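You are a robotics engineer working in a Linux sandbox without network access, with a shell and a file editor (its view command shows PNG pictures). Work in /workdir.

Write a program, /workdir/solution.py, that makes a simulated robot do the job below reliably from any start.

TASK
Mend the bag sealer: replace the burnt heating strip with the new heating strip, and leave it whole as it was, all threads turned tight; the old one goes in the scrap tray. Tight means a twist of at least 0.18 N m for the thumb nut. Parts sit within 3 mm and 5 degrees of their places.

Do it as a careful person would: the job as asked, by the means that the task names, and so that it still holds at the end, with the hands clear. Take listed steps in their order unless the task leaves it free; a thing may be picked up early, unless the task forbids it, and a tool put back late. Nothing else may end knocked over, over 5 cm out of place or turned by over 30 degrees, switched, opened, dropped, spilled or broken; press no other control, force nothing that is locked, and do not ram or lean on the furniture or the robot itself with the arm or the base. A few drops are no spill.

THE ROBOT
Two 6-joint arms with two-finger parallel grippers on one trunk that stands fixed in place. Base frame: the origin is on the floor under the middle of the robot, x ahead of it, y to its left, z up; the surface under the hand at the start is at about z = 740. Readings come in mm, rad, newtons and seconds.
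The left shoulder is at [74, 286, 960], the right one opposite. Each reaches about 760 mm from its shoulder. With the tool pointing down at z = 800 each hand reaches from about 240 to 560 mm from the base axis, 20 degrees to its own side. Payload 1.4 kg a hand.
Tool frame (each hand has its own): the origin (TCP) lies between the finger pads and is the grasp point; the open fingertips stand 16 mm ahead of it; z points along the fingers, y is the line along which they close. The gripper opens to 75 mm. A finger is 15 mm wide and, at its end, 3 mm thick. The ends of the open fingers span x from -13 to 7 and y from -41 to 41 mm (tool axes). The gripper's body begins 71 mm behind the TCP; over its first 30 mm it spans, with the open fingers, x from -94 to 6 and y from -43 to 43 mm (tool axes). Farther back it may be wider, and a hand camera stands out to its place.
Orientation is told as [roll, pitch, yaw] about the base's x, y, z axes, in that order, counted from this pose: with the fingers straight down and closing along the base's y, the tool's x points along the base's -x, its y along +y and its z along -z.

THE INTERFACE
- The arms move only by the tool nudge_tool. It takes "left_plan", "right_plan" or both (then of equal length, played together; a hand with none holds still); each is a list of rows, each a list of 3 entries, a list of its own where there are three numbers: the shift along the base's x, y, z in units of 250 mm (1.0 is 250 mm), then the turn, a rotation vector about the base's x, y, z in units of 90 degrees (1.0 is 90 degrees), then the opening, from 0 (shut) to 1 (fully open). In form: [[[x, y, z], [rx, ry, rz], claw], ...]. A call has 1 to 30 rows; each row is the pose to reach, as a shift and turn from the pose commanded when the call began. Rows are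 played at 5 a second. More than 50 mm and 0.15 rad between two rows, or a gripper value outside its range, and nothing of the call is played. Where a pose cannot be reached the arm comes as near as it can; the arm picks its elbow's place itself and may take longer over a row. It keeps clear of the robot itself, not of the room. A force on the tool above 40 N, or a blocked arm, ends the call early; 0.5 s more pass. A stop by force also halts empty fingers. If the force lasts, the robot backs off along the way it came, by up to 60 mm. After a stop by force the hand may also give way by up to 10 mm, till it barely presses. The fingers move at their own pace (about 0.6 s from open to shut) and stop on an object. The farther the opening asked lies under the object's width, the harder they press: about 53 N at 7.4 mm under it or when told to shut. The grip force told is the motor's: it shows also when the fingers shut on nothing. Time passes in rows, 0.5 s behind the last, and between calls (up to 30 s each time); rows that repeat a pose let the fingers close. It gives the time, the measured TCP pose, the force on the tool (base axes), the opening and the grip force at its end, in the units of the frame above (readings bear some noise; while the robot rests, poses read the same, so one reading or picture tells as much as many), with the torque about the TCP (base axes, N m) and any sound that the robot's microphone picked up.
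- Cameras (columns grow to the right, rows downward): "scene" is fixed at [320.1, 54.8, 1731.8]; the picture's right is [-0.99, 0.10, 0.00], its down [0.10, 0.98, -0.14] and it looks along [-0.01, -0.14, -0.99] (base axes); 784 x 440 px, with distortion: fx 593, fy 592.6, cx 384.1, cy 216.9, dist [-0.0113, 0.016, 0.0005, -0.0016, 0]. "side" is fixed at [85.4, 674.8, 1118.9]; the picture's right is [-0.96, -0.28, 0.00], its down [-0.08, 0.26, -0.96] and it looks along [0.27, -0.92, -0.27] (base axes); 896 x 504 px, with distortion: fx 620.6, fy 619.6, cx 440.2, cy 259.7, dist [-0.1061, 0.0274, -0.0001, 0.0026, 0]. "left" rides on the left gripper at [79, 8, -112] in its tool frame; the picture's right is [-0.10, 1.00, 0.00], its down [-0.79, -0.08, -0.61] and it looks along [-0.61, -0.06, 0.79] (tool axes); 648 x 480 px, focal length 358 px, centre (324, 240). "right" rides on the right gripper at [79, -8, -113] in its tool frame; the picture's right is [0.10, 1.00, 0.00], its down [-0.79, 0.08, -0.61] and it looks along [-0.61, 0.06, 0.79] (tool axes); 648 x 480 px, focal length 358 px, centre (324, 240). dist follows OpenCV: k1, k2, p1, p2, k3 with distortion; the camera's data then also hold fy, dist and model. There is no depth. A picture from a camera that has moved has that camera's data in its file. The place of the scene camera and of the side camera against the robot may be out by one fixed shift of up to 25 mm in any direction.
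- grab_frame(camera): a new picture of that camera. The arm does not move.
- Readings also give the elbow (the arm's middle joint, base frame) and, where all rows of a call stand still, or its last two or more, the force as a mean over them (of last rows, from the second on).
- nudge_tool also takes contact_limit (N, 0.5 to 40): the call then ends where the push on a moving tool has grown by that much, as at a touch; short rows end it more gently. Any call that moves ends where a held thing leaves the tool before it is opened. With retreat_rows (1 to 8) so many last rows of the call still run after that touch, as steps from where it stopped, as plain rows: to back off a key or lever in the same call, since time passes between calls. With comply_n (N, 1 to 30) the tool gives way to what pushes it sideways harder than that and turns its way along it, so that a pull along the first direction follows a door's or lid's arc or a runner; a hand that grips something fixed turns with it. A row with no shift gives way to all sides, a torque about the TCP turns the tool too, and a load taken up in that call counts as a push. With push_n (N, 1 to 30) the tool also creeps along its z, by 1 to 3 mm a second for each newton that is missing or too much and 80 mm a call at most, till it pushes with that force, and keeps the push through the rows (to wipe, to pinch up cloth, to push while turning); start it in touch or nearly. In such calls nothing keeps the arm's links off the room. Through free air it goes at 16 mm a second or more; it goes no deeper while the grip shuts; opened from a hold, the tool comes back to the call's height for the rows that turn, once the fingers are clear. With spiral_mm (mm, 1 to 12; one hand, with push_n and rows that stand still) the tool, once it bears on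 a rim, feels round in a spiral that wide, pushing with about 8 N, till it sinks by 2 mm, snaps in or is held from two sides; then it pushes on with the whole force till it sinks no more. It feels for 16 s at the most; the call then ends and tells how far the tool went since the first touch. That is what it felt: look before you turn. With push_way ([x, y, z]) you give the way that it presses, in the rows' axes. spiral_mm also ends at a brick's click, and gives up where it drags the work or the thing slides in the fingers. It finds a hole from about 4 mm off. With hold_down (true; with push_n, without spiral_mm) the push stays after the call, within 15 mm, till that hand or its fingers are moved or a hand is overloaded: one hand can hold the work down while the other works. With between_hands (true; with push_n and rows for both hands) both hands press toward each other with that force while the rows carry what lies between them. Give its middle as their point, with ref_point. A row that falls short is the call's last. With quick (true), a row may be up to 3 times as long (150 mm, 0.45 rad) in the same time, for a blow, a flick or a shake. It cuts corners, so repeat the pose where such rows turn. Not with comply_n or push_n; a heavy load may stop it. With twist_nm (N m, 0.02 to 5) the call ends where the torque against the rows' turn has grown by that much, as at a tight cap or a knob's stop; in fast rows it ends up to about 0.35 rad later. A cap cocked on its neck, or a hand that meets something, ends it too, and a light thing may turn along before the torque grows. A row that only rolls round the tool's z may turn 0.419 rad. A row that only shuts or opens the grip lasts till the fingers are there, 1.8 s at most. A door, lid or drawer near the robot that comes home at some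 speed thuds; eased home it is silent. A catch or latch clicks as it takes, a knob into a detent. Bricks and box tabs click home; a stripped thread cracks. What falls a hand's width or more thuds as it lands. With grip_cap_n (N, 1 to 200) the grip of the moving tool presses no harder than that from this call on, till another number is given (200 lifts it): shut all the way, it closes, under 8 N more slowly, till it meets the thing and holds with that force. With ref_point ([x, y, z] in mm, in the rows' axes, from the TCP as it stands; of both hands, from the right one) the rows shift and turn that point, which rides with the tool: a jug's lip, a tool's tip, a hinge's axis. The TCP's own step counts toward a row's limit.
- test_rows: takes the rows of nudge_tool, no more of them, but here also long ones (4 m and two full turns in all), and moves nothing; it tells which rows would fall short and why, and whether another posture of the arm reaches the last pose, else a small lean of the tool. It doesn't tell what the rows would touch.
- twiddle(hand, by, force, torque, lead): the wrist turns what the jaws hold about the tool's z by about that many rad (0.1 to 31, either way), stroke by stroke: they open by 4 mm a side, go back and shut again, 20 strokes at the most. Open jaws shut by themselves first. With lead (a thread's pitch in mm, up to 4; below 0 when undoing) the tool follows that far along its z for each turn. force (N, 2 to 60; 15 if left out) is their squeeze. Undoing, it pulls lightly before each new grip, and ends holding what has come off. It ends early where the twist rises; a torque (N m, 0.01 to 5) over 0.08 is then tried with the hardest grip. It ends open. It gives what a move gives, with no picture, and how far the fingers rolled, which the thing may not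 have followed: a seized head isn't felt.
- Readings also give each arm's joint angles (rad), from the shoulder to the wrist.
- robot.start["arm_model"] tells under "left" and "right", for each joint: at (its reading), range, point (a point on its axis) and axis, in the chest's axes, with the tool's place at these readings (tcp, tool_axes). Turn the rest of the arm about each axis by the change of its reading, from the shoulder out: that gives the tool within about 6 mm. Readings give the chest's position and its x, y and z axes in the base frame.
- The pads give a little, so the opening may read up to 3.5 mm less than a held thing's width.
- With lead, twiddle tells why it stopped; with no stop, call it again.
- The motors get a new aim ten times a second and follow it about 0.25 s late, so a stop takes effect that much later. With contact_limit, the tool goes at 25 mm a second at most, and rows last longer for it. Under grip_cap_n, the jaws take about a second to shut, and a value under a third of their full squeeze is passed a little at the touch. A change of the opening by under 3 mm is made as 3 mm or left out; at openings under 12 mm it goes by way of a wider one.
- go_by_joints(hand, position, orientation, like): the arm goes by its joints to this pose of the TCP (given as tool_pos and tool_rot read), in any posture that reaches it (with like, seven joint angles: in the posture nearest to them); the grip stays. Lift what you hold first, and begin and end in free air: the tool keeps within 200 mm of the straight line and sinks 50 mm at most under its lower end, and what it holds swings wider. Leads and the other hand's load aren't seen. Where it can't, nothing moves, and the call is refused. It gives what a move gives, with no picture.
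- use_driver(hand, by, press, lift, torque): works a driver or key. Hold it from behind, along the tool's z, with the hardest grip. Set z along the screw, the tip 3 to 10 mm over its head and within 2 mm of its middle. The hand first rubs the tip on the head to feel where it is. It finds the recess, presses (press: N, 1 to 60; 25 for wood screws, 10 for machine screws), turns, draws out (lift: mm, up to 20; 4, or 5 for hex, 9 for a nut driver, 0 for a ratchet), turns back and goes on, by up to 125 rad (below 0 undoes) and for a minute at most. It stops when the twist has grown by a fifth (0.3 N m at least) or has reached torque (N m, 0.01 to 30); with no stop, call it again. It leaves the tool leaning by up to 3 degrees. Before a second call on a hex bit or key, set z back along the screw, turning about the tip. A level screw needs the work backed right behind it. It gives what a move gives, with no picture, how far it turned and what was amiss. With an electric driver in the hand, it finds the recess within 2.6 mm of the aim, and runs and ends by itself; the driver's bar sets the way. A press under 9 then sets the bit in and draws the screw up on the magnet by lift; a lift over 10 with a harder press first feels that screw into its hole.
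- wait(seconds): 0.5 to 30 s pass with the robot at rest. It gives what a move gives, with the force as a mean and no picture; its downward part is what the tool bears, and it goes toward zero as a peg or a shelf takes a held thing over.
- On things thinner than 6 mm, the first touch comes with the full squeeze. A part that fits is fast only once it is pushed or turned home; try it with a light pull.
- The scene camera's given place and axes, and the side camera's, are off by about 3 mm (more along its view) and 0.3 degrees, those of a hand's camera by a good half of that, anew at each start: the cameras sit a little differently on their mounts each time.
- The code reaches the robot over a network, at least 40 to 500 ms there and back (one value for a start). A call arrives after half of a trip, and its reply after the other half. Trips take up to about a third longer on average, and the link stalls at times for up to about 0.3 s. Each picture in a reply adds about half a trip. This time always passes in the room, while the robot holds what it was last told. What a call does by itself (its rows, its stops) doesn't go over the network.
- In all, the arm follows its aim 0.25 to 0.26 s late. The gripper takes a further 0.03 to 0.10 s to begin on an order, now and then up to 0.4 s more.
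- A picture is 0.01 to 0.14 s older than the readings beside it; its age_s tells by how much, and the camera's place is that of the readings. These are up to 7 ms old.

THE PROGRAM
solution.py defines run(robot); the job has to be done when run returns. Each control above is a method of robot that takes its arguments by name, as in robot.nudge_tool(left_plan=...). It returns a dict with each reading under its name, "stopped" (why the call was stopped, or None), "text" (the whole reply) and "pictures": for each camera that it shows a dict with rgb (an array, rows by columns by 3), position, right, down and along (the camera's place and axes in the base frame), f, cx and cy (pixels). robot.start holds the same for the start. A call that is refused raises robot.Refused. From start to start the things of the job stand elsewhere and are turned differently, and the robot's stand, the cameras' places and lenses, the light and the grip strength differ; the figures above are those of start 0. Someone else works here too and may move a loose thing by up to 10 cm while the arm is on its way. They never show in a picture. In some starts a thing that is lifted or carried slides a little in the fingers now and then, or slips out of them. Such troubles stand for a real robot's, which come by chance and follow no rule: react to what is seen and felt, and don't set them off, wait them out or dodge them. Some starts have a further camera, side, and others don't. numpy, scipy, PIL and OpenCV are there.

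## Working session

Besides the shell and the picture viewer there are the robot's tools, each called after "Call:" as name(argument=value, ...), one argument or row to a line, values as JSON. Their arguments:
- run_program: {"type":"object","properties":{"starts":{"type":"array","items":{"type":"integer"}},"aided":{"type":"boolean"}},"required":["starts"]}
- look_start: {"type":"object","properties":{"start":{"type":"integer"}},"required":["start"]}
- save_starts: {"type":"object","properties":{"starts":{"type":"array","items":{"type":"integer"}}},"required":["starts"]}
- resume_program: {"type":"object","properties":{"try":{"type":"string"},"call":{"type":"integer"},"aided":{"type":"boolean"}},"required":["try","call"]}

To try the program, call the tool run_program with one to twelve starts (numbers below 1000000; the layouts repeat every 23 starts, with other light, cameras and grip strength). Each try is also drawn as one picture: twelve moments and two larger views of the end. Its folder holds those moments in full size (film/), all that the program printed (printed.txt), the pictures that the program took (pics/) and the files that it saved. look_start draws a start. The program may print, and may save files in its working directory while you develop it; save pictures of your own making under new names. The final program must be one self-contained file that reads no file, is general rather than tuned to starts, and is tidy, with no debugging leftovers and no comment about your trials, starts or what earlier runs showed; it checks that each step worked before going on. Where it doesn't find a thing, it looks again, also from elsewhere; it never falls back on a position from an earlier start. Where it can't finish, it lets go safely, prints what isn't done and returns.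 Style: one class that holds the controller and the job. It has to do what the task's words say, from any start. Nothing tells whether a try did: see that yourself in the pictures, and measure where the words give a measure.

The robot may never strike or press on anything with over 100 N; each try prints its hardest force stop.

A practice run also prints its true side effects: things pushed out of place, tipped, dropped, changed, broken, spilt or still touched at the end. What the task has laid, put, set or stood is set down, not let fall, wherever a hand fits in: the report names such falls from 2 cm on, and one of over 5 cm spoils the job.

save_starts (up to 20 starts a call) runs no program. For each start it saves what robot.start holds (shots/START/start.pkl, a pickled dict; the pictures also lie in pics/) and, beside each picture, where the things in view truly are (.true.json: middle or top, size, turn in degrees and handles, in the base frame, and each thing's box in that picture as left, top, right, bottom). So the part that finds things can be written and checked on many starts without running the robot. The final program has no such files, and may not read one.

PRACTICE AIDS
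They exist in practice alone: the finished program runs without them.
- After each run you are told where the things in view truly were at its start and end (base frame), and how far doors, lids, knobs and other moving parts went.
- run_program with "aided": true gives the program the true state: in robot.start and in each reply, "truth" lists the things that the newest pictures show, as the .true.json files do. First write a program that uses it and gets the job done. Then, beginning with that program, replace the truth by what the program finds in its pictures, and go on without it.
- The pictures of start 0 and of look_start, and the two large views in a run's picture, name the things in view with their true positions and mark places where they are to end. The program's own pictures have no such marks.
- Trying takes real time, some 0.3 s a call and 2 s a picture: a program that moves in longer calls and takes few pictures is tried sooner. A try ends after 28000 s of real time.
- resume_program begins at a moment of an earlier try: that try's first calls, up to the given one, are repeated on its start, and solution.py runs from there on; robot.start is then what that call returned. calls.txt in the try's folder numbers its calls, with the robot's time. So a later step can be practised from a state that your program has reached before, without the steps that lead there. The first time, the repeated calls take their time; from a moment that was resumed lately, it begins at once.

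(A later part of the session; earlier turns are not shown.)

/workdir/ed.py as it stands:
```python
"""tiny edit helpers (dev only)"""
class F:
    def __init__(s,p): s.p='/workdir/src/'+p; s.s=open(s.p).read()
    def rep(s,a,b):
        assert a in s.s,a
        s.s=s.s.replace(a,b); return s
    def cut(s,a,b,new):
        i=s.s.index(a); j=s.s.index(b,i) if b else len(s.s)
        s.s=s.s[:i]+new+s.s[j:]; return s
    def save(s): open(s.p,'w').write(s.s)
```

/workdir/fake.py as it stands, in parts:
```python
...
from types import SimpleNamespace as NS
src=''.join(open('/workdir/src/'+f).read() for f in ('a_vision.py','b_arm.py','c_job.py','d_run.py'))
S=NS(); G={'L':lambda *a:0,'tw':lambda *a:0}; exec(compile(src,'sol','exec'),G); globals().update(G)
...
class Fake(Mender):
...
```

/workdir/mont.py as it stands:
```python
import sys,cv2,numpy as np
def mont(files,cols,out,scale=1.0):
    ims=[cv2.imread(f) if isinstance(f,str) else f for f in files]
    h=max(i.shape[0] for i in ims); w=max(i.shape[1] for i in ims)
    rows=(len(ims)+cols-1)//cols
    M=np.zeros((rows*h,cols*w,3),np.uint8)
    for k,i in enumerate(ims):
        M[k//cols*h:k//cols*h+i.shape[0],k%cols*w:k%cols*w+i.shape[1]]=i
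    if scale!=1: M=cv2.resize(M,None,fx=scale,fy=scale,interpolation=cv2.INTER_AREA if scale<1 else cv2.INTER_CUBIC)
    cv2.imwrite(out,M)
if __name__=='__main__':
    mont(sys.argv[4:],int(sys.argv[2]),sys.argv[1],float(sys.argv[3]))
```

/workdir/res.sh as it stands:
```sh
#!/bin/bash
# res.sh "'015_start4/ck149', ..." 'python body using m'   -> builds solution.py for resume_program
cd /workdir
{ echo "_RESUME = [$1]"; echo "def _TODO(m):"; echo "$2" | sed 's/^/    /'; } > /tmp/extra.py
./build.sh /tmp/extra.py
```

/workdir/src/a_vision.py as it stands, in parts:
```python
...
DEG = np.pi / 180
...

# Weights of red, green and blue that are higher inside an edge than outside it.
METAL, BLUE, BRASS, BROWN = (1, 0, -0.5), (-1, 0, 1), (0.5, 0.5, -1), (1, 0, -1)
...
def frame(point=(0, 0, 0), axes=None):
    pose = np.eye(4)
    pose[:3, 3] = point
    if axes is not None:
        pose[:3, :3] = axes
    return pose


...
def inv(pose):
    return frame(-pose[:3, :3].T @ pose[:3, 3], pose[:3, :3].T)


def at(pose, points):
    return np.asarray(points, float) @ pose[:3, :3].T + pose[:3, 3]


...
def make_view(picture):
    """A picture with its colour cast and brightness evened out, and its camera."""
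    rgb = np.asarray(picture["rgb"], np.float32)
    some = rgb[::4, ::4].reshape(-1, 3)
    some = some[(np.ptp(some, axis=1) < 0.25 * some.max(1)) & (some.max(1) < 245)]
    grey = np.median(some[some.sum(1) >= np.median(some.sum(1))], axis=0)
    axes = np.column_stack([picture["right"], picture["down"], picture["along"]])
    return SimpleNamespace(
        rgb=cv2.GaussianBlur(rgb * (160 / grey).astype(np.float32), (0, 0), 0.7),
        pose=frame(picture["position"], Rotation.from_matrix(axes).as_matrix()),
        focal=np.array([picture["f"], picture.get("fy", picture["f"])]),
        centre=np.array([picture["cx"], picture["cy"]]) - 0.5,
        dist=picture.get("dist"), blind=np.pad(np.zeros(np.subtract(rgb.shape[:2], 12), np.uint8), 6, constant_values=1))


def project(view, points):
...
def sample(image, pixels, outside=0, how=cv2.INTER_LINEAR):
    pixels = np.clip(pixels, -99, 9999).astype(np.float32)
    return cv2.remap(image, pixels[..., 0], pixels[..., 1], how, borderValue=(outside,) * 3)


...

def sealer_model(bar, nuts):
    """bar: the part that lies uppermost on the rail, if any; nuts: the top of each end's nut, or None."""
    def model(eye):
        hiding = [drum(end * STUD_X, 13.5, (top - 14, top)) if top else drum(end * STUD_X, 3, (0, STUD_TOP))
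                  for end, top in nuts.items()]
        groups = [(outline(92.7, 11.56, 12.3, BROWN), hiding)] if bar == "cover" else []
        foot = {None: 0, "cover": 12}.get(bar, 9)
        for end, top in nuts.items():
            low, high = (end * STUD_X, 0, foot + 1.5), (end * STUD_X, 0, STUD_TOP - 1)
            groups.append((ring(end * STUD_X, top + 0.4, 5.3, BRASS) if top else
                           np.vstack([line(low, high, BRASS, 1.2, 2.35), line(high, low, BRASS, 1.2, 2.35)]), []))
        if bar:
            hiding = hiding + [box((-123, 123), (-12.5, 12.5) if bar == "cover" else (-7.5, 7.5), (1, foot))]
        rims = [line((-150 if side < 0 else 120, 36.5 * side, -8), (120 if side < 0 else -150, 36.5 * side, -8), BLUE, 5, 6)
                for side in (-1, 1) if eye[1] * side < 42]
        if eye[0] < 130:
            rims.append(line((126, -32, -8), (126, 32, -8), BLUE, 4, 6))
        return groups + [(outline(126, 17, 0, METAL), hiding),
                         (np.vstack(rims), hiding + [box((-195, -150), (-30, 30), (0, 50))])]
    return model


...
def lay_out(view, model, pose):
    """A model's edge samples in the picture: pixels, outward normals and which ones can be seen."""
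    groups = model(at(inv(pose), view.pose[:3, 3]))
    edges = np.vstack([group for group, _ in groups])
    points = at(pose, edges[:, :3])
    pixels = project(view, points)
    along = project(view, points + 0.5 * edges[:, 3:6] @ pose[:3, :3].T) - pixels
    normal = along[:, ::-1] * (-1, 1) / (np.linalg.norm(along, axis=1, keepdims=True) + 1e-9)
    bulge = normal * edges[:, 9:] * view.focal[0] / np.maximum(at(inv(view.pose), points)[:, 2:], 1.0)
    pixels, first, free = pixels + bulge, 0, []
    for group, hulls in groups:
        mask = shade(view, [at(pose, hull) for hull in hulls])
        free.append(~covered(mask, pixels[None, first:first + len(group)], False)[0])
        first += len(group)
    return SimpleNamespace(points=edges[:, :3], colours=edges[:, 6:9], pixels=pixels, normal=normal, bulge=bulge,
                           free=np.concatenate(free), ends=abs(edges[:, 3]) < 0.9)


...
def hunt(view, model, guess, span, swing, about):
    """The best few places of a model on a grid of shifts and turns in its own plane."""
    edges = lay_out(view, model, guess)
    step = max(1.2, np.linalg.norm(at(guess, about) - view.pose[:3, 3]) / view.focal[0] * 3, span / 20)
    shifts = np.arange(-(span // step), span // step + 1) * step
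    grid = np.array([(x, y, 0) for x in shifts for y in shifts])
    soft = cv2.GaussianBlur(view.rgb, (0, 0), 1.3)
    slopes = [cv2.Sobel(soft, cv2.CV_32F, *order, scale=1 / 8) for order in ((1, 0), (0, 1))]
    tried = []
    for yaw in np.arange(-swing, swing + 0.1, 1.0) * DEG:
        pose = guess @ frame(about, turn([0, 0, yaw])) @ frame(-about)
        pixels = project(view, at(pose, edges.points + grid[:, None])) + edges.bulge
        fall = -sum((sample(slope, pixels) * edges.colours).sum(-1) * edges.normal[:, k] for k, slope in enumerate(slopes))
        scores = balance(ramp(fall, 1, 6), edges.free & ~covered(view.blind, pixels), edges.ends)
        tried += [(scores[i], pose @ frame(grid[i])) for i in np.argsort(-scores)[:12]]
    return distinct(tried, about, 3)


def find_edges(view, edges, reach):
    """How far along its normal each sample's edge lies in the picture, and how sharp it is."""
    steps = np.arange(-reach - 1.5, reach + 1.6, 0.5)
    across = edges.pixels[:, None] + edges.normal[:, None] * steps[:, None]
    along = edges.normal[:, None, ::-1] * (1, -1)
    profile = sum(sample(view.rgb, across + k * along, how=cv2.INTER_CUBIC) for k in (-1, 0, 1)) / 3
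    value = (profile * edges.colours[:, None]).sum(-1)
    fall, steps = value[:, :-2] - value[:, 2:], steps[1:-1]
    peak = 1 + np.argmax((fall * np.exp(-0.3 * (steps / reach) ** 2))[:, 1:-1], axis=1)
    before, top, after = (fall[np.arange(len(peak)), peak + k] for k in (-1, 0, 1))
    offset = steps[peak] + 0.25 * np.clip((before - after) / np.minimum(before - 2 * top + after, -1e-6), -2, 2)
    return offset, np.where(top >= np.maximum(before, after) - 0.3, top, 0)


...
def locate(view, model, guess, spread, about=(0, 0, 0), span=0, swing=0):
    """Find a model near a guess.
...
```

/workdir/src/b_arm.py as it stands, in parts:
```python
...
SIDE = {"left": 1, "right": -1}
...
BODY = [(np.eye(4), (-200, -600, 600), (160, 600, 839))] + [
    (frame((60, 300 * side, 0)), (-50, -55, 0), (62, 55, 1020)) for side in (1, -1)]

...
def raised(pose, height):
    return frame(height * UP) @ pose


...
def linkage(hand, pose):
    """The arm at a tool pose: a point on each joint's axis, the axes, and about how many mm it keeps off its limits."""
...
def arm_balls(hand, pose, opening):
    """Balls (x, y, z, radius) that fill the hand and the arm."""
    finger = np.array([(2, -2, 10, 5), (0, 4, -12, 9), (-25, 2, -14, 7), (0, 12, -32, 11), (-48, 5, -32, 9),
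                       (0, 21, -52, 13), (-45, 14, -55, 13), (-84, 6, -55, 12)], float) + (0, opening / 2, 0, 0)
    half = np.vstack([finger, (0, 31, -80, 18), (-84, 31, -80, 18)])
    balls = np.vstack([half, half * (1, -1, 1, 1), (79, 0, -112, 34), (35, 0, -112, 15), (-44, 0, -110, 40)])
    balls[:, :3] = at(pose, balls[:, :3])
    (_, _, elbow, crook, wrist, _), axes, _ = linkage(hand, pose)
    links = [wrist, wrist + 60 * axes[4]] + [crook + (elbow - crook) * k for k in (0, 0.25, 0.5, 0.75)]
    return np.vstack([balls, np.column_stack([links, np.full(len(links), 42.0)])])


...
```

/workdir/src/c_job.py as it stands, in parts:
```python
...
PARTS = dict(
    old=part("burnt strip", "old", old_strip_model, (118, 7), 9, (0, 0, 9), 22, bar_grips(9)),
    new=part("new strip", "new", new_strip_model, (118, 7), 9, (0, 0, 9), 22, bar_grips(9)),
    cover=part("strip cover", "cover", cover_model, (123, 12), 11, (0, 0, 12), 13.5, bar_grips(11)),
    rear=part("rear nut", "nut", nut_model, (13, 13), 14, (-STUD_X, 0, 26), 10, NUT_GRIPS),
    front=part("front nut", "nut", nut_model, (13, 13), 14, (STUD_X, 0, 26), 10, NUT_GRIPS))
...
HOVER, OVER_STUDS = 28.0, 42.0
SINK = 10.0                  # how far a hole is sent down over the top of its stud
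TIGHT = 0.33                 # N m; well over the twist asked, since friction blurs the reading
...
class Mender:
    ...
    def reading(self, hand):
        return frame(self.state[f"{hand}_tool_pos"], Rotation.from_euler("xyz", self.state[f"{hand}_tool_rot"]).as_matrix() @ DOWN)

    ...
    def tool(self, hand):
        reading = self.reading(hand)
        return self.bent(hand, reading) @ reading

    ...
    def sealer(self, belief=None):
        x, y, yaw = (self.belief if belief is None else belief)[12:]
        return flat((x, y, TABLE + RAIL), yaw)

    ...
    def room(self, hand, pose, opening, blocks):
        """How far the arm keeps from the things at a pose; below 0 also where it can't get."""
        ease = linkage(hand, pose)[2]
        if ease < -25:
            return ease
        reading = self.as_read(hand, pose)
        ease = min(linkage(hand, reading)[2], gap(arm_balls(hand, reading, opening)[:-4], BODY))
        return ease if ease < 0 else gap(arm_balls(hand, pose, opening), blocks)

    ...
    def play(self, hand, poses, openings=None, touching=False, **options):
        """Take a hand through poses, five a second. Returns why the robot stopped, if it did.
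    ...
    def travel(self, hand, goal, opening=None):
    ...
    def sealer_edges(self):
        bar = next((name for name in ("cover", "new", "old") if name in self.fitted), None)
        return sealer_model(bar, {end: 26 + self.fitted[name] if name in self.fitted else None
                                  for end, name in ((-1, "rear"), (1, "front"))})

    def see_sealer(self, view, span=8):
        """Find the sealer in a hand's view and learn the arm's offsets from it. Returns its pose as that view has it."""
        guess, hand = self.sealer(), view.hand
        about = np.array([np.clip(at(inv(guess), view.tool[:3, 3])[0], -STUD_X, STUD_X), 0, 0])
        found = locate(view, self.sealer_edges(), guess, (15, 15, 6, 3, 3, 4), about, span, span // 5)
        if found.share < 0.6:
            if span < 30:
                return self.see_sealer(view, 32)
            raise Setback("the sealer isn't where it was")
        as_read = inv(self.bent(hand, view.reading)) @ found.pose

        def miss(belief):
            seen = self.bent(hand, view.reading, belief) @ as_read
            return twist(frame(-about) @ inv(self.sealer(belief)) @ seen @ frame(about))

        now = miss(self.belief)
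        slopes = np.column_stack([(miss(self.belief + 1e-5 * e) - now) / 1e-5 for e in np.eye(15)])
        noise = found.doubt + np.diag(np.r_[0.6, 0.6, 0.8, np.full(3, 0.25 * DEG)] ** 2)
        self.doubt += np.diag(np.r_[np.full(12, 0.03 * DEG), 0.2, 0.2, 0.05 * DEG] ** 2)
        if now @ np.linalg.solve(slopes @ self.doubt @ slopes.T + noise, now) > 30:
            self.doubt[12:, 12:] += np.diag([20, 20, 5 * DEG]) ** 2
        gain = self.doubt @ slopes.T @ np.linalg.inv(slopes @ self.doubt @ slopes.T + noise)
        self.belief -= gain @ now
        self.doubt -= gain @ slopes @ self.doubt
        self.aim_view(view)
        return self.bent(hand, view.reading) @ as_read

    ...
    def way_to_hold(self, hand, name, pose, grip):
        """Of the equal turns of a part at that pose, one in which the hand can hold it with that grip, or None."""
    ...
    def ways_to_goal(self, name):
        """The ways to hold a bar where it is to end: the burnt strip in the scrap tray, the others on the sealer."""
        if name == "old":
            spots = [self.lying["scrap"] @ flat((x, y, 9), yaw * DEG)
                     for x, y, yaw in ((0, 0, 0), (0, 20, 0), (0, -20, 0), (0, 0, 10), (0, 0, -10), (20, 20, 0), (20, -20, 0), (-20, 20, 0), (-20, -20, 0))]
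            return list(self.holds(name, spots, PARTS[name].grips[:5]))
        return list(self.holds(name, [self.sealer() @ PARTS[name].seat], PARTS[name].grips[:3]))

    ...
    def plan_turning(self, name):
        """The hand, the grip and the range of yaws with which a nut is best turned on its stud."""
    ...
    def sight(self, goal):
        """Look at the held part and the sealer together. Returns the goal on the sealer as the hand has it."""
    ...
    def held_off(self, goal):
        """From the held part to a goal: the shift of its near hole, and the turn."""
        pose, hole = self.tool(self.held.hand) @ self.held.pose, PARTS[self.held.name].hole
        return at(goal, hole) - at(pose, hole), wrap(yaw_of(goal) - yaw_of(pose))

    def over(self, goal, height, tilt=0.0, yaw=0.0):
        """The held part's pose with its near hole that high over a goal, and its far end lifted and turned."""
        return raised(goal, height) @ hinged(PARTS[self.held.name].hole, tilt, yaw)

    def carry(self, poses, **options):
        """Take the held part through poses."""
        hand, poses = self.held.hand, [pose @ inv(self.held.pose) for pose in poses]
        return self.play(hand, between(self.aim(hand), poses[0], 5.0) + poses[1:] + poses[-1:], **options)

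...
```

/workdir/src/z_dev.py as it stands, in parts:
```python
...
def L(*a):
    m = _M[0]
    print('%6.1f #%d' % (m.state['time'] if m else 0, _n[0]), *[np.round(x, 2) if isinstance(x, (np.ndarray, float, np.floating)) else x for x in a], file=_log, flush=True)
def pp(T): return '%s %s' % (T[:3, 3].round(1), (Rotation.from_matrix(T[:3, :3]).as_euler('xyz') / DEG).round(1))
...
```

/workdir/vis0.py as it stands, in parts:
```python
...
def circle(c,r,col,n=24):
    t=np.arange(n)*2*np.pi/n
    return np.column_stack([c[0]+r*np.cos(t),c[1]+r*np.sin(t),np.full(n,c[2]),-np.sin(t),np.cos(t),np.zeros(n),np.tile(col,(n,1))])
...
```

```bash
cd /workdir && cp -r src src_bak2 && python - <<'E'
from ed import F
F('b_arm.py').rep("""    links = [wrist, wrist + 60 * axes[4]] + [crook""","""    links = [wrist, wrist - 45 * axes[4], crook - 25 * axes[4]] + [crook""").save()
E
cat > t14.py <<'E'
import sys; from fake import *
import cv2
ims=[]
for s in range(23):
    m=Fake(s); st=m.robot.start
    if 'side' not in st['pictures'] : continue
    v=make_view(st['pictures']['side']); im=np.array(st['pictures']['side']['rgb'])[...,::-1].copy()
    im=np.clip((im/255.)**0.6*255,0,255).astype('u1')
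    for h in SIDE:
        for b in arm_balls(h,m.reading(h),75)[-10:]:
            p=project(v,b[:3]); r=b[3]*v.focal[0]/at(inv(v.pose),b[:3])[2]; cv2.circle(im,tuple(p.astype(int)),int(r),(0,255,0) if h=='left' else (0,200,255),1)
    ims.append(im[:420,100:800]); print(s,end=' ')
from mont import mont
mont(ims[:4],2,'v/a.png',1)
E
python t14.py
```

```text
0 1 2 3 4 5 6 7 8 9 10 11 12 13 14 15 16 17 18 19 20 21 22 
```

View /workdir/v/a.png

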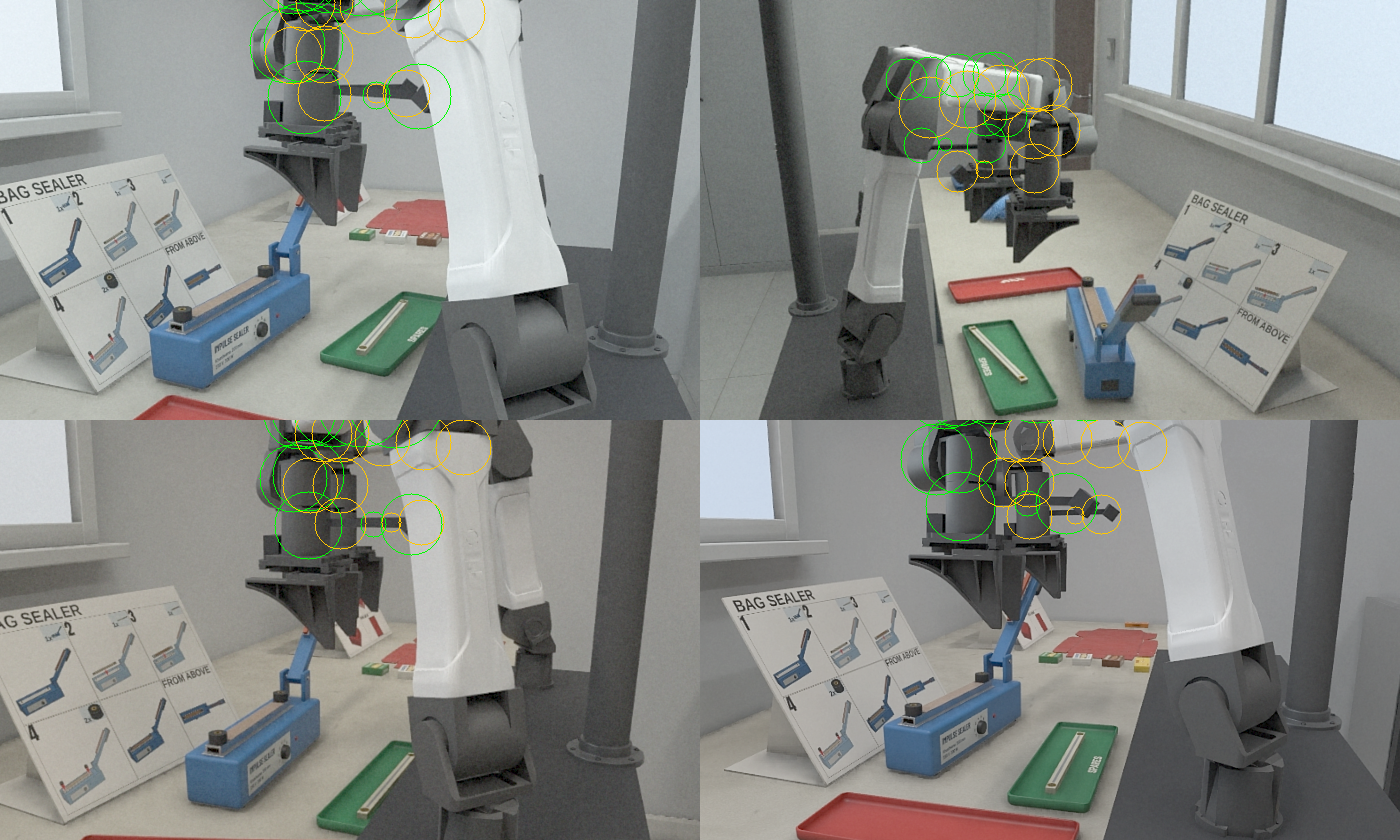

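```bash
cd /workdir && cat > t15.py <<'E'
from fake import *
m=Fake(1); T=m.reading('right'); print(T[:3,3]); P,A,e=linkage('right',T); print(P.round(0)); print(A.round(2)); print(arm_balls('right',T,75)[-8:].round(0))
st=m.robot.start; v=make_view(st['pictures']['side']); print(project(v,arm_balls('right',T,75)[-8:,:3]).round(0)+(600,0))
print({k:(np.round(x['point']),np.round(x['axis'],2)) for k,x in enumerate(st['arm_model']['right']['joints'])} if 'joints' in st['arm_model']['right'] else st['arm_model']['right'])
E
python t15.py
```

```text
[ 303.4 -137.8  999.4]
[[  60. -300.  960.]
 [  77. -290.  960.]
 [ 128. -262. 1217.]
 [ 347. -139. 1240.]
 [ 348. -139. 1166.]
 [ 348. -139. 1166.]]
[[ 0.    0.    1.  ]
 [-0.49  0.87  0.  ]
 [-0.49  0.87  0.  ]
 [-0.49  0.87  0.  ]
 [-0.87 -0.49 -0.  ]
 [-0.    0.01 -1.  ]]
[[ 348. -138. 1109.   40.]
 [ 348. -139. 1166.   42.]
 [ 387. -117. 1166.   42.]
 [ 369. -127. 1240.   42.]
 [ 347. -139. 1240.   42.]
 [ 293. -169. 1234.   42.]
 [ 238. -200. 1229.   42.]
 [ 183. -231. 1223.   42.]]
[[1034.  168.]
 [1034.  133.]
 [1055.  130.]
 [1046.   84.]
 [1034.   85.]
 [1002.   92.]
 [ 967.   99.]
 [ 930.  107.]]
{'at': [0.51086, 0.22201, 0.0, 1.50151, 1.41633, 1.56556, 0.50894], 'range': [[-2.58309, 3.01942], [-1.53589, 2.05949], [0.0, 0.0], [0.03491, 3.05433], [-1.53589, 1.53589], [0.03491, 3.10669], [-2.05949, 2.05949]], 'point': [[60.0, -300.0, -40.9], [77.4, -290.2, 0.0], [77.4, -290.2, 0.0], [128.2, -261.8, 257.5], [347.4, -138.9, 279.5], [381.9, -119.6, 205.6], [347.4, -138.7, 170.2]], 'axis': [[0.0, 0.0, 1.0], [-0.4889, 0.8723, 0.0], [0.0, 0.0, 0.0], [-0.4889, 0.8723, 0.0], [-0.4889, 0.8723, 0.0], [-0.8723, -0.4889, -0.0018], [-0.001, 0.0054, -1.0]], 'slides': [False, False, False, False, False, False, False], 'tcp': [303.3, -138.1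, 39.3], 'tool_axes': [[-1.0, -0.002, 0.001], [-0.002, 1.0, 0.0054], [-0.001, 0.0054, -1.0]]}
```

```bash
cd /workdir && for s in 4 10 6 14 1; do echo start $s; grep -E "> install|down [0-9]|astray|both|seated" runs/021_start$s/log.txt | sed -E 's/ +/ /g' | awk '/> install/{c++} {print}' | head -16 | cut -d' ' -f3- | tr '\n' ';' | cut -c1-900; echo; done
```

```text
start 4
#152 > install new;#172 down 0.8 [ -0.05 0.44 -14.33];#172 astray -0.03 0.0;#174 both [ 0.09 -0.65 8.17 -0.29 1.27 -0.08];#181 seated 0.92 [ 0.52 0.29 -0.95];#181 > install cover;#196 down 0.8 [ 0.44 1.26 -12.82];#198 down 2.5 [ 0.25 1.66 -12.67];#208 down 0.8 [-0.16 -0.95 -2.62];#208 astray 0.3 0.0;#210 astray 0.11 0.24;#212 both [ 2.02 -0.86 0.82 -0.11 1.73 -0.46];#219 seated 0.94 [1.05 0.96 0.34];#232 down 0.8 [-0.01 0.28 -6.39];#292 down 0.8 [-1.44 -1.52 -2.95];

start 10
#167 > install new;#180 down 0.8 [ -0.68 0.99 -13.42];#180 astray -0.17 0.0;#182 both [-0.78 0.45 5.47 0.51 1.19 -0.23];#189 seated 0.82 [-0.28 -0.58 -2.05];#189 > install cover;#208 down 0.8 [-0.55 0.75 -8.09];#208 astray 0.17 0.0;#210 both [-0.68 -0.18 4.61 0.01 1.24 -0.53];#217 seated 0.89 [ 0.52 -0.08 -0.43];#234 down 0.8 [-0.08 1.28 -4.98];

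start 6
#206 > install new;#221 down 0.8 [ -1.74 0.6 -22.11];#223 down 2.5 [ -1.89 0.8 -22.24];#233 down 0.8 [ 0.01 0.13 -12.24];#233 astray 0.42 0.0;#235 astray 0.18 0.34;#237 both [ 0.86 0.28 7.4 0.62 1.82 -0.2 ];#244 seated 0.88 [ 0.85 -1.02 -0.45];#244 > install cover;#264 down 0.8 [ -1.68 0.72 -12.56];#266 down 2.5 [ 0.69 -0.25 -3.04];#266 astray 0.16 0.0;#268 both [ 0.84 -0.76 6.4 0.14 0.88 -0.09];#275 seated 0.92 [1.17 0.56 0.28];#297 down 0.8 [-1.63 0.77 -3.08];#364 down 0.8 [-1.31 0.46 -2.24];

start 14
#214 > install new;#228 down 0.8 [ -1.46 0.03 -13.95];#228 astray 0.34 0.0;#230 astray 0.12 0.27;#232 both [ 0.38 -0.14 9.31 0.01 0.63 -0.06];#239 seated 0.84 [0.74 2.14 3.45];#239 > install cover;#260 down 0.8 [-1.75 -1.15 -8.96];#260 astray -0.27 0.0;#262 astray -0.09 -0.21;#264 both [ 5.6 -5.83 10.63 -0.94 -0.13 -0.57];#271 seated 0.19 [-0. -2.29 2.25];#271 !! SETBACK check_seat the strip cover isn't down on both studs;#275 > install cover;

start 1
#160 > install new;#175 down 0.8 [ -0.17 0.7 -18.21];#177 down 2.5 [ 0.06 0.02 -12.29];#177 astray 0.27 0.0;#179 astray 0.27 0.22;#181 astray -0.2 0.43;#183 both [-0.25 0.26 10.87 0.05 0.99 0.07];#190 seated 0.8 [-0.65 -0.57 -0.59];#190 > install cover;#205 down 0.8 [ 1.84 0.9 -11.22];#207 down 2.5 [ 1.46 1.4 -11.29];#215 down 0.8 [ 0.38 -0.49 -3.37];#215 astray 0.13 0.0;#217 both [ 0.44 0.77 -0.06 0.96 1.06 -0.3 ];#224 seated 0.91 [-0.74 -0.28 0.55];#237 down 0.8 [ 0.56 0.26 -8.09];
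```

```bash
cd /workdir && python - <<'E'
from ed import F
a=F('a_vision.py')
a.cut("# Weights of red","\n\n# ----",'''# Weights of red, green, blue and the brightest of them that are higher inside an edge than outside it.
METAL, BLUE, BRASS, BROWN = (1, 0, -0.5, 0), (-1, 0, 1, 0), (0.5, 0.5, -1, 0), (1, 0, -1, 0)
CREAM, RIBBON, EYELET, DARK = (1, 0.3, -1, 0), (-1, -0.3, 1, 0), (0, 0, -1, 0), (0, 0, 0, -1)
''')
a.rep('''    axes = np.column_stack([picture["right"], picture["down"], picture["along"]])
    return SimpleNamespace(
        rgb=cv2.GaussianBlur(rgb * (160 / grey).astype(np.float32), (0, 0), 0.7),
''','''    rgb = cv2.GaussianBlur(rgb * (160 / grey).astype(np.float32), (0, 0), 0.7)
    axes = np.column_stack([picture["right"], picture["down"], picture["along"]])
    return SimpleNamespace(
        rgb=rgb, tones=np.dstack([rgb, rgb.max(-1)]),
''')
a.rep("borderValue=(outside,) * 3","borderValue=(outside,) * 4")
a.rep("edges[:, 9:]","edges[:, 10:]").rep("colours=edges[:, 6:9]","colours=edges[:, 6:10]")
a.rep("soft = cv2.GaussianBlur(view.rgb,","soft = cv2.GaussianBlur(view.tones,").rep("profile = sum(sample(view.rgb,","profile = sum(sample(view.tones,")
a.rep('''def sealer_model(bar, nuts):
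    """bar: the part that lies uppermost on the rail, if any; nuts: the top of each end's nut, or None."""''','''def sealer_model(bar, nuts, untouched):
    """bar: the part that lies uppermost on the rail, if any; nuts: the top of each end's nut, or None.

    The cover has play on its studs, so its edges count only while it is untouched.
    """''')
a.rep('''hiding)] if bar == "cover" else []''','''hiding)] if bar == "cover" and untouched else []''')
a.save()
b=F('b_arm.py'); b.rep("(-50, -55, 0), (62, 55, 1020)","(-50, -60, 0), (70, 60, 1020)").rep("","").save()
c=F('c_job.py')
c.rep("arm_balls(hand, reading, opening)[:-4]","arm_balls(hand, reading, opening)[:-5]")
c.rep('''for end, name in ((-1, "rear"), (1, "front"))})''','''for end, name in ((-1, "rear"), (1, "front"))}, "old" in self.fitted)''')
c.rep('''        found = locate(view, self.sealer_edges(), guess, (15, 15, 6, 3, 3, 4), about, span, span // 5)
''','''        few_edges = "cover" in self.fitted and "old" not in self.fitted
        spread = (15, 15, 0.5, 0.2, 0.2, 4) if few_edges else (15, 15, 6, 3, 3, 4)
        found = locate(view, self.sealer_edges(), guess, spread, about, span, span // 5)
''')
c.rep("SINK = 10.0 ","SINK = 14.0 ")
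c.save()
E
cat > /tmp/body.py <<'E'
name=m.held.name; thing=PARTS[name]; hand=m.held.hand
tilt=0 if thing.round else 5*DEG
if thing.round:
    plan=m.plan_turning(name); goal=plan.pose
    m.travel(hand, raised(goal, HOVER) @ inv(m.held.pose))
else:
    goal=m.way_to_hold(hand,name,m.sealer()@thing.seat,inv(m.held.pose))
    if goal is None: goal=m.ways_to_goal(name)[0].pose
    m.travel(hand, raised(goal, OVER_STUDS) @ inv(m.held.pose))
goal=m.sight(goal)
look=(lambda g:g) if thing.round else m.sight
for k,(dx,dy) in enumerate([(3,0),(0,3),(-3,0),(0,-3),(2.8,2.8),(-2.8,-2.8)]):
  for method in 'BA':
    m.carry([m.over(goal, thing.catch + 12, tilt)]); goal=m.sight(goal); sh=frame((dx,dy,0))
    for _ in range(3):
        m.carry([sh@m.over(goal, thing.catch + 4, tilt)])
        if np.linalg.norm(m.held_off(sh@goal)[0][:2])<1: break
    m.carry([sh@m.over(goal, thing.catch - h, tilt) for h in (0,2,4,6)],touching=True)
    o0=m.held_off(goal)[0]
    if method=='B':
        m.carry([frame((2+4*i/20)*np.array([np.cos(.7*i),np.sin(.7*i),0]))@sh@m.over(goal,thing.catch-7,tilt) for i in range(21)],touching=True)
        o1=m.held_off(goal)[0]
        m.carry([sh@m.over(goal,thing.catch-h,tilt) for h in (8,11,14)],touching=True)
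    else:
        m.play(hand,[m.tool(hand)]*2,None,True,push_n=4,spiral_mm=6,push_way=[0,0,-1]); m.sent[hand]=m.reading(hand); o1=m.held_off(goal)[0]
        L('TXT',m.state['text'][-330:].replace('\n',' | '))
    goal=look(goal)
    L('RES',name,method,dx,dy,o0,o1,m.held_off(goal)[0],'catch',thing.catch,pp(m.held.pose))
E
./res.sh "'021_start6/ck213','021_start6/ck253','021_start6/ck356'" "$(cat /tmp/body.py)"; grep -n "CHECKPOINT lift" runs/021_start6/log.txt
```

```text
173: 378.2 #140 CHECKPOINT lift 140
199: 412.9 #158 CHECKPOINT lift 158
284: 492.6 #197 CHECKPOINT lift 197
308: 520.6 #213 CHECKPOINT lift 213
407: 593.5 #253 CHECKPOINT lift 253
501: 670.5 #291 CHECKPOINT lift 291
614: 846.6 #356 CHECKPOINT lift 356
788: 976.5 #431 CHECKPOINT lift 431
```

Call:
resume_program(
  try="021_start6",
  call=213,
)

```text
start 6: the program ran to its end; ended at 786 s after 94 calls; force stops 0; side effects: strip new is still touched; picture: runs/022_start6/film.png
truly, at the start (base frame, mm): bag sealer middle [460.0, -120.0, 803.0], turned -104.0 degrees; new heating strip middle [254.0, -145.0, 748.0], turned 95.0 degrees; strip cover middle [471.0, -94.0, 823.0], turned -104.0 degrees; thumb nut middle [497.0, 11.0, 836.0], turned -104.0 degrees; thumb nut middle [445.0, -199.0, 836.0], turned -104.0 degrees; burnt heating strip middle [471.0, -94.0, 821.0], turned -104.0 degrees; scrap tray top [438.0, 143.0, 744.0], turned -180.0 degrees; sealer arm middle [397.0, -387.0, 958.0], turned to 140.0 degrees (shut 0.0, open 140.0); spares tray middle [281.0, -122.0, 748.0], turned -84.0 degrees; scrap tray middle [438.0, 143.0, 748.0], turned -180.0 degrees; bag sealer leaflet middle [722.0, -174.0, 873.0], turned -100.0 degrees
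truly, at the end (base frame, mm): bag sealer middle [460.0, -120.0, 803.0], turned -104.0 degrees; new heating strip middle [470.0, -95.0, 823.0], turned 76.0 degrees; strip cover middle [268.0, -416.0, 745.0], turned -119.0 degrees; thumb nut middle [407.0, 14.0, 747.0], turned -81.0 degrees; thumb nut middle [379.0, -63.0, 747.0], turned -67.0 degrees; burnt heating strip middle [427.0, 123.0, 748.0], turned -178.0 degrees; scrap tray top [438.0, 143.0, 744.0], turned -180.0 degrees; spares tray middle [281.0, -122.0, 748.0], turned -84.0 degrees; bag sealer leaflet middle [722.0, -174.0, 873.0], turned -100.0 degrees; sealer arm middle [398.0, -387.0, 958.0], turned to 140.0 degrees (shut 0.0, open 140.0); scrap tray middle [438.0, 143.0, 748.0], turned -180.0 degrees
truly, parts that move: sealer arm turns from 0 (shut) to 140 (open) degrees: 140 at the start, 140 to 140 on the way, 140 at the end
resume 021_start6/ck213.pkl 2.3
cpu 21
```

Call:
resume_program(
  try="021_start6",
  call=253,
)

```text
start 6: the program ran to its end; ended at 864 s after 98 calls; force stops 0; side effects: strip cover is still touched; picture: runs/023_start6/film.png
truly, at the start (base frame, mm): bag sealer middle [460.0, -120.0, 803.0], turned -104.0 degrees; new heating strip middle [254.0, -145.0, 748.0], turned 95.0 degrees; strip cover middle [471.0, -94.0, 823.0], turned -104.0 degrees; thumb nut middle [497.0, 11.0, 836.0], turned -104.0 degrees; thumb nut middle [445.0, -199.0, 836.0], turned -104.0 degrees; burnt heating strip middle [471.0, -94.0, 821.0], turned -104.0 degrees; scrap tray top [438.0, 143.0, 744.0], turned -180.0 degrees; sealer arm middle [397.0, -387.0, 958.0], turned to 140.0 degrees (shut 0.0, open 140.0); spares tray middle [281.0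, -122.0, 748.0], turned -84.0 degrees; scrap tray middle [438.0, 143.0, 748.0], turned -180.0 degrees; bag sealer leaflet middle [722.0, -174.0, 873.0], turned -100.0 degrees
truly, at the end (base frame, mm): bag sealer middle [460.0, -120.0, 803.0], turned -104.0 degrees; new heating strip middle [471.0, -94.0, 821.0], turned 76.0 degrees; strip cover middle [473.0, -103.0, 840.0], turned -104.0 degrees; thumb nut middle [407.0, 14.0, 747.0], turned -81.0 degrees; thumb nut middle [379.0, -63.0, 747.0], turned -67.0 degrees; burnt heating strip middle [427.0, 123.0, 748.0], turned -178.0 degrees; scrap tray top [438.0, 143.0, 744.0], turned -180.0 degrees; spares tray middle [281.0, -122.0, 748.0], turned -84.0 degrees; sealer arm middle [398.0, -387.0, 958.0], turned to 140.0 degrees (shut 0.0, open 140.0); bag sealer leaflet middle [722.0, -174.0, 873.0], turned -100.0 degrees; scrap tray middle [438.0, 143.0, 748.0], turned -180.0 degrees
truly, parts that move: sealer arm turns from 0 (shut) to 140 (open) degrees: 140 at the start, 140 to 140 on the way, 140 at the end
resume 021_start6/ck253.pkl 1.9
cpu 13
```

Call:
resume_program(
  try="021_start6",
  call=356,
)

```text
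start 6: the program ran to its end; ended at 1102 s after 88 calls; force stops 0; side effects: sealer nut is still touched; picture: runs/024_start6/film.png
truly, at the start (base frame, mm): bag sealer middle [460.0, -120.0, 803.0], turned -104.0 degrees; new heating strip middle [254.0, -145.0, 748.0], turned 95.0 degrees; strip cover middle [471.0, -94.0, 823.0], turned -104.0 degrees; thumb nut middle [497.0, 11.0, 836.0], turned -104.0 degrees; thumb nut middle [445.0, -199.0, 836.0], turned -104.0 degrees; burnt heating strip middle [471.0, -94.0, 821.0], turned -104.0 degrees; scrap tray top [438.0, 143.0, 744.0], turned -180.0 degrees; sealer arm middle [397.0, -387.0, 958.0], turned to 140.0 degrees (shut 0.0, open 140.0); spares tray middle [281.0, -122.0, 748.0], turned -84.0 degrees; scrap tray middle [438.0, 143.0, 748.0], turned -180.0 degrees; bag sealer leaflet middle [722.0, -174.0, 873.0], turned -100.0 degrees
truly, at the end (base frame, mm): bag sealer middle [460.0, -120.0, 803.0], turned -104.0 degrees; new heating strip middle [471.0, -93.0, 821.0], turned 76.0 degrees; strip cover middle [471.0, -94.0, 823.0], turned -104.0 degrees; thumb nut middle [496.0, 11.0, 836.0], turned -107.0 degrees; thumb nut middle [446.0, -202.0, 845.0], turned -89.0 degrees; burnt heating strip middle [427.0, 123.0, 748.0], turned -178.0 degrees; scrap tray top [438.0, 143.0, 744.0], turned -180.0 degrees; sealer arm middle [398.0, -387.0, 958.0], turned to 140.0 degrees (shut 0.0, open 140.0); spares tray middle [281.0, -122.0, 748.0], turned -84.0 degrees; bag sealer leaflet middle [722.0, -174.0, 873.0], turned -100.0 degrees; scrap tray middle [438.0, 143.0, 748.0], turned -180.0 degrees
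truly, parts that move: sealer arm turns from 0 (shut) to 140 (open) degrees: 140 at the start, 140 to 140 on the way, 140 at the end
resume 021_start6/ck356.pkl 2.4
cpu 4
```

```bash
cd /workdir && for r in 022 023 024; do grep -E "RES" runs/${r}_start6/log.txt | sed -E 's/ +/ /g; s/catch [0-9.]+//' | cut -d' ' -f2,5- | cut -c1-150; done; grep -h TXT runs/02[24]_start6/log.txt | sed -E 's/.*\|([^|]*\|[^|]*)$/\1/' | cut -c1-260 | head -12; grep -h "locate.*sealer" runs/024_start6/log.txt | sed -E 's/ +/ /g' | head -5
```

```text
539.3 new B 3 0 [ -4.72 -0.33 -21.43] [ -9.11 -3.79 -16.28] [-9.22 0.44 -9.52]  [-67.2 0.2 8.9] [179.8 -0.3 179.8]
566.8 new A 3 0 [ -4.69 -0.68 -22.02] [ -7.47 1.21 -20.69] [ -6.97 0.86 -21.79]  [-67.4 0. 9.2] [ 179.5 -0.4 -180. ]
584.2 new B 0 3 [ -2.4 -4.83 -22.28] [ -2.32 -5.37 -21.95] [ -2.93 -4.06 -21.14]  [-67.8 -0.2 9.2] [ 179.6 -0.6 -179.8]
612.3 new A 0 3 [ -0.57 -4.36 -20.88] [ -4.21 -2.7 -19.16] [ -3.58 -2.86 -20.82]  [-67.9 -0.3 9.4] [ 179.6 -1. -179.7]
629.8 new B -3 0 [ 1.29 1.67 -20.3 ] [ 0.4 -0.51 -20.52] [ -0.58 2.2 -20.63]  [-68. -0.3 9.5] [ 179.6 -1.1 -179.7]
650.0 new A -3 0 [ 2.54 -0.46 -20.8 ] [-0.3 -0.81 -0.5 ] [-0.22 -1.6 0.93]  [-68.3 -0.2 10.4] [ 179.5 -1.1 -179.8]
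665.7 new B 0 -3 [ -2.08 2.62 -21.19] [ -3.54 1.88 -20.06] [ -3.89 3.38 -20.33]  [-68.1 -0.3 9.3] [ 179.8 -1. -179.8]
696.2 new A 0 -3 [ -1.11 2.32 -20.12] [ 1.43 -1.93 0.63] [ 0.86 -1.43 1.41]  [-68.3 -0.2 10.2] [ 179.5 -1.2 -179.8]
713.0 new B 2.8 2.8 [ -2.94 -3.37 -19.78] [ -5.03 -2.47 -19.74] [ -5.67 -0.17 -20.08]  [-68.3 -0.3 9.1] [ 179.8 -1. -179.7]
739.3 new A 2.8 2.8 [ -2.85 -3.57 -19.55] [ -5.54 -6.74 -18.21] [ -5.24 -7.15 -19.72]  [-68.4 -0.5 9.5] [ 179.8 -1.4 -179.6]
756.9 new B -2.8 -2.8 [ 2.88 2.77 -19.27] [ -0.61 0.91 -19.29] [ -1.36 3.45 -19.27]  [-68.6 -0.4 9.5] [ 180. -1.3 -179.6]
785.5 new A -2.8 -2.8 [ 3.35 2.32 -19.56] [-0.68 0.23 1.85] [-0.28 -1.37 2.73]  [-68.9 -0.4 9.9] [ 179.5 -1.3 -179.6]
615.1 cover B 3 0 [ -4.35 -0.52 -12.02] [ -5.07 -0.98 -11.91] [ -5.51 0.99 -12.5 ]  [-67. -0. 5.2] [-179.9 -0.3 -180. ]
642.4 cover A 3 0 [ -4.63 -1.6 -12.04] [-6.15 4.48 -9.13] [ -5.74 2.51 -10.14]  [-68.1 -0.5 6.7] [ 179.9 -1.1 -179.7]
659.4 cover B 0 3 [ -1.3 -3.79 -10.74] [-0.15 -4.54 -7.9 ] [ 0.04 -2.68 -1.83]  [-67.9 -0.4 6.6] [ 180. -1.2 -179.7]
688.0 cover A 0 3 [ 0.07 -3.13 -8.01] [-1.24 -0.35 4.58] [-1.21 -1.99 4.08]  [-69.1 -0.7 8. ] [ 179.6 -1.5 -179.5]
705.2 cover B -3 0 [ 2.48 1.09 -12.34] [ 0.32 -1.17 -12.35] [ 0.05 2.28 -13.37]  [-66.5 -0.1 11.7] [ 179.9 -6.6 -179.8]
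730.8 cover A -3 0 [ 1.21 -1. -10.57] [-1.31 -0.75 0.1 ] [-0.66 -1.51 -0.3 ]  [-67.1 -0.1 11.9] [ 179.9 -6.3 -179.9]
748.3 cover B 0 -3 [ -5.03 2.28 -12.19] [ -4.35 1.79 -11.96] [ -5. 4.2 -12.67]  [-66.8 -0.3 12.1] [ 179.8 -6.8 -179.7]
776.5 cover A 0 -3 [ -1.4 2.54 -12.02] [ -4.65 3.92 -11.29] [ -4.74 3.7 -12.88]  [-66.8 -0.4 12.4] [ 179.7 -7.2 -179.6]
793.3 cover B 2.8 2.8 [ -1.96 -2.78 -11.96] [ -4.77 -4.69 -12.09] [ -4.5 -4.92 -11.35]  [-67.7 -0.4 12.8] [ 179.8 -6.9 -179.7]
818.6 cover A 2.8 2.8 [ -5.33 -4.32 -12.15] [ -8.27 -6.1 -10.69] [ -7.6 -6.03 -11.36]  [-67.3 -0.6 13.1] [ 179.7 -7.7 -179.5]
835.2 cover B -2.8 -2.8 [ 0.56 2.56 -11.29] [ -1.74 0.57 -11.55] [ -2.55 2.35 -11.23]  [-67.5 -0.7 13.5] [ 179.5 -8. -179.4]
862.8 cover A -2.8 -2.8 [ 1.2 2.47 -11.83] [-2.79 8.41 -9.37] [ -2.18 6.84 -10.38]  [-67.9 -0.8 13.9] [ 179.6 -8. -179.4]
864.5 rear B 3 0 [-3.95 -0.1 -9.45] [-4.18 -2.16 -9.73] [-4.99 0.21 -8.93]  [2.6 0. 8.7] [-179.6 -15.3 -179.7]
890.1 rear A 3 0 [-4.08 -0.08 -9.74] [-3.92 1.35 -9.42] [-3.92 1.35 -9.42]  [2.5 0. 8.9] [-179.7 -15.2 -179.7]
906.5 rear B 0 3 [13.7 1.81 -5.58] [14.19 -0.51 -1.09] [13.85 0.24 -0.39]  [2.6 0. 8.8] [-179.7 -15.2 -179.7]
932.4 rear A 0 3 [-1.65 -4.07 -9.55] [-3.71 -0.1 -9.56] [-3.71 -0.1 -9.56]  [2.6 0. 8.8] [-179.8 -15.2 -179.7]
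948.6 rear B -3 0 [12.91 4.06 -6.01] [13.73 1.39 -1.19] [13.07 3.26 -0.72]  [2.5 0.1 8.9] [-179.7 -15.4 -179.7]
975.4 rear A -3 0 [ 1.03 -0.19 -6.25] [ 0.44 1.87 -3.54] [ 0.44 1.87 -3.54]  [2.5 0. 8.9] [-179.8 -15.3 -179.7]
991.1 rear B 0 -3 [-0.71 4.15 -9.47] [-1.65 2.99 -9.52] [-2.06 4.2 -9.05]  [2.3 0. 8.4] [ 179.7 -15.5 -179.7]
#414 A 0 -3 [-2.28 2.01 -9.44] [-4. 4.45 -9.25] [-4. 4.45 -9.25]  [2.3 0. 8.5] [ 179.7 -15.6 -179.7]
#422 B 2.8 2.8 [11.07 6.14 -5.51] [10.88 5.96 -1.28] [10.55 6.52 -0.62]  [ 2.3 -0. 8.4] [ 179.8 -15.6 -179.7]
#429 A 2.8 2.8 [-5.36 -4.92 -9.32] [-7.1 -2.52 -9.65] [-7.1 -2.52 -9.65]  [2.3 0.1 8.4] [ 179.7 -15.6 -179.7]
#437 B -2.8 -2.8 [12.67 5.86 -6.8 ] [12.97 3.86 -1.22] [12.44 6.14 -0.16]  [2.3 0.1 8.4] [ 179.7 -15.7 -179.7]
#444 A -2.8 -2.8 [ 1.31 2.41 -9.08] [ 0.06 4.34 -8.81] [ 0.06 4.34 -8.81]  [2.3 0. 8.4] [ 179.7 -15.6 -179.7]
 chest position: [-0.3, -0.2, 959.9] | chest axes: [[1.0, 0.0, 0.0001], [0.0, 1.0, 0.0], [-0.0001, 0.0, 1.0]]
 chest position: [-0.3, -0.2, 959.9] | chest axes: [[1.0, 0.0, 0.0001], [0.0, 1.0, -0.0001], [-0.0001, 0.0001, 1.0]]
 chest axes: [[1.0, 0.0, 0.0], [0.0, 1.0, 0.0], [0.0, 0.0, 1.0]] | stopped in row 2 (right hand): it sank and bears again, or is held from two sides; the commanded pose is now the measured one
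 chest axes: [[1.0, 0.0, 0.0], [0.0, 1.0, 0.0], [0.0, 0.0, 1.0]] | stopped in row 2 (right hand): it sank and bears again, or is held from two sides; the commanded pose is now the measured one
 chest position: [-0.3, -0.1, 959.9] | chest axes: [[1.0, 0.0, 0.0001], [0.0, 1.0, -0.0001], [-0.0001, 0.0001, 1.0]]
 chest axes: [[1.0, 0.0, 0.0], [0.0, 1.0, 0.0], [0.0, 0.0, 1.0]] | stopped in row 2 (right hand): it sank and bears again, or is held from two sides; the commanded pose is now the measured one
 chest position: [-0.2, -0.2, 959.9] | chest axes: [[1.0, 0.0, 0.0], [0.0, 1.0, 0.0], [0.0, 0.0, 1.0]]
 chest position: [-0.2, -0.2, 959.9] | chest axes: [[1.0, 0.0, 0.0001], [0.0, 1.0, 0.0], [-0.0001, 0.0, 1.0]]
 chest position: [-0.3, -0.1, 959.9] | chest axes: [[1.0, 0.0, 0.0001], [0.0, 1.0, -0.0001], [-0.0001, 0.0001, 1.0]]
 chest position: [-0.2, -0.2, 959.9] | chest axes: [[1.0, 0.0, 0.0], [0.0, 1.0, 0.0], [0.0, 0.0, 1.0]]
 chest position: [-0.2, -0.2, 959.9] | chest axes: [[1.0, 0.0, 0.0], [0.0, 1.0, 0.0], [0.0, 0.0, 1.0]]
 chest position: [-0.2, -0.2, 959.9] | chest axes: [[1.0, 0.0, 0.0], [0.0, 1.0, -0.0001], [0.0, 0.0001, 1.0]]
 849.7 #358 locate 3 sealer_model span 8 share 0.86 chg [-0.3 -0.07 -0.51 0.1 0.2 -0.11] sd [0.13 0.2 0.36 0.13 0.09 0.06]
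 852.0 #360 locate 6 sealer_model span 8 share 0.86 chg [-0.14 -0.24 -0.41 0. 0.18 -0.16] sd [0.13 0.2 0.36 0.13 0.09 0.05]
 866.8 #367 locate 9 sealer_model span 8 share 0.85 chg [ 0.03 -0.45 -0.05 -0.01 0.08 -0.14] sd [0.13 0.22 0.37 0.13 0.09 0.06]
 891.8 #373 locate 12 sealer_model span 8 share 0.73 chg [ 0.89 0.4 -0.22 0.04 0.17 0.13] sd [0.23 0.26 0.4 0.16 0.1 0.07]
 908.7 #381 locate 15 sealer_model span 8 share 0.87 chg [ 0.54 -0.35 -0.02 -0.07 -0.01 -0.1 ] sd [0.12 0.21 0.34 0.13 0.09 0.06]
```

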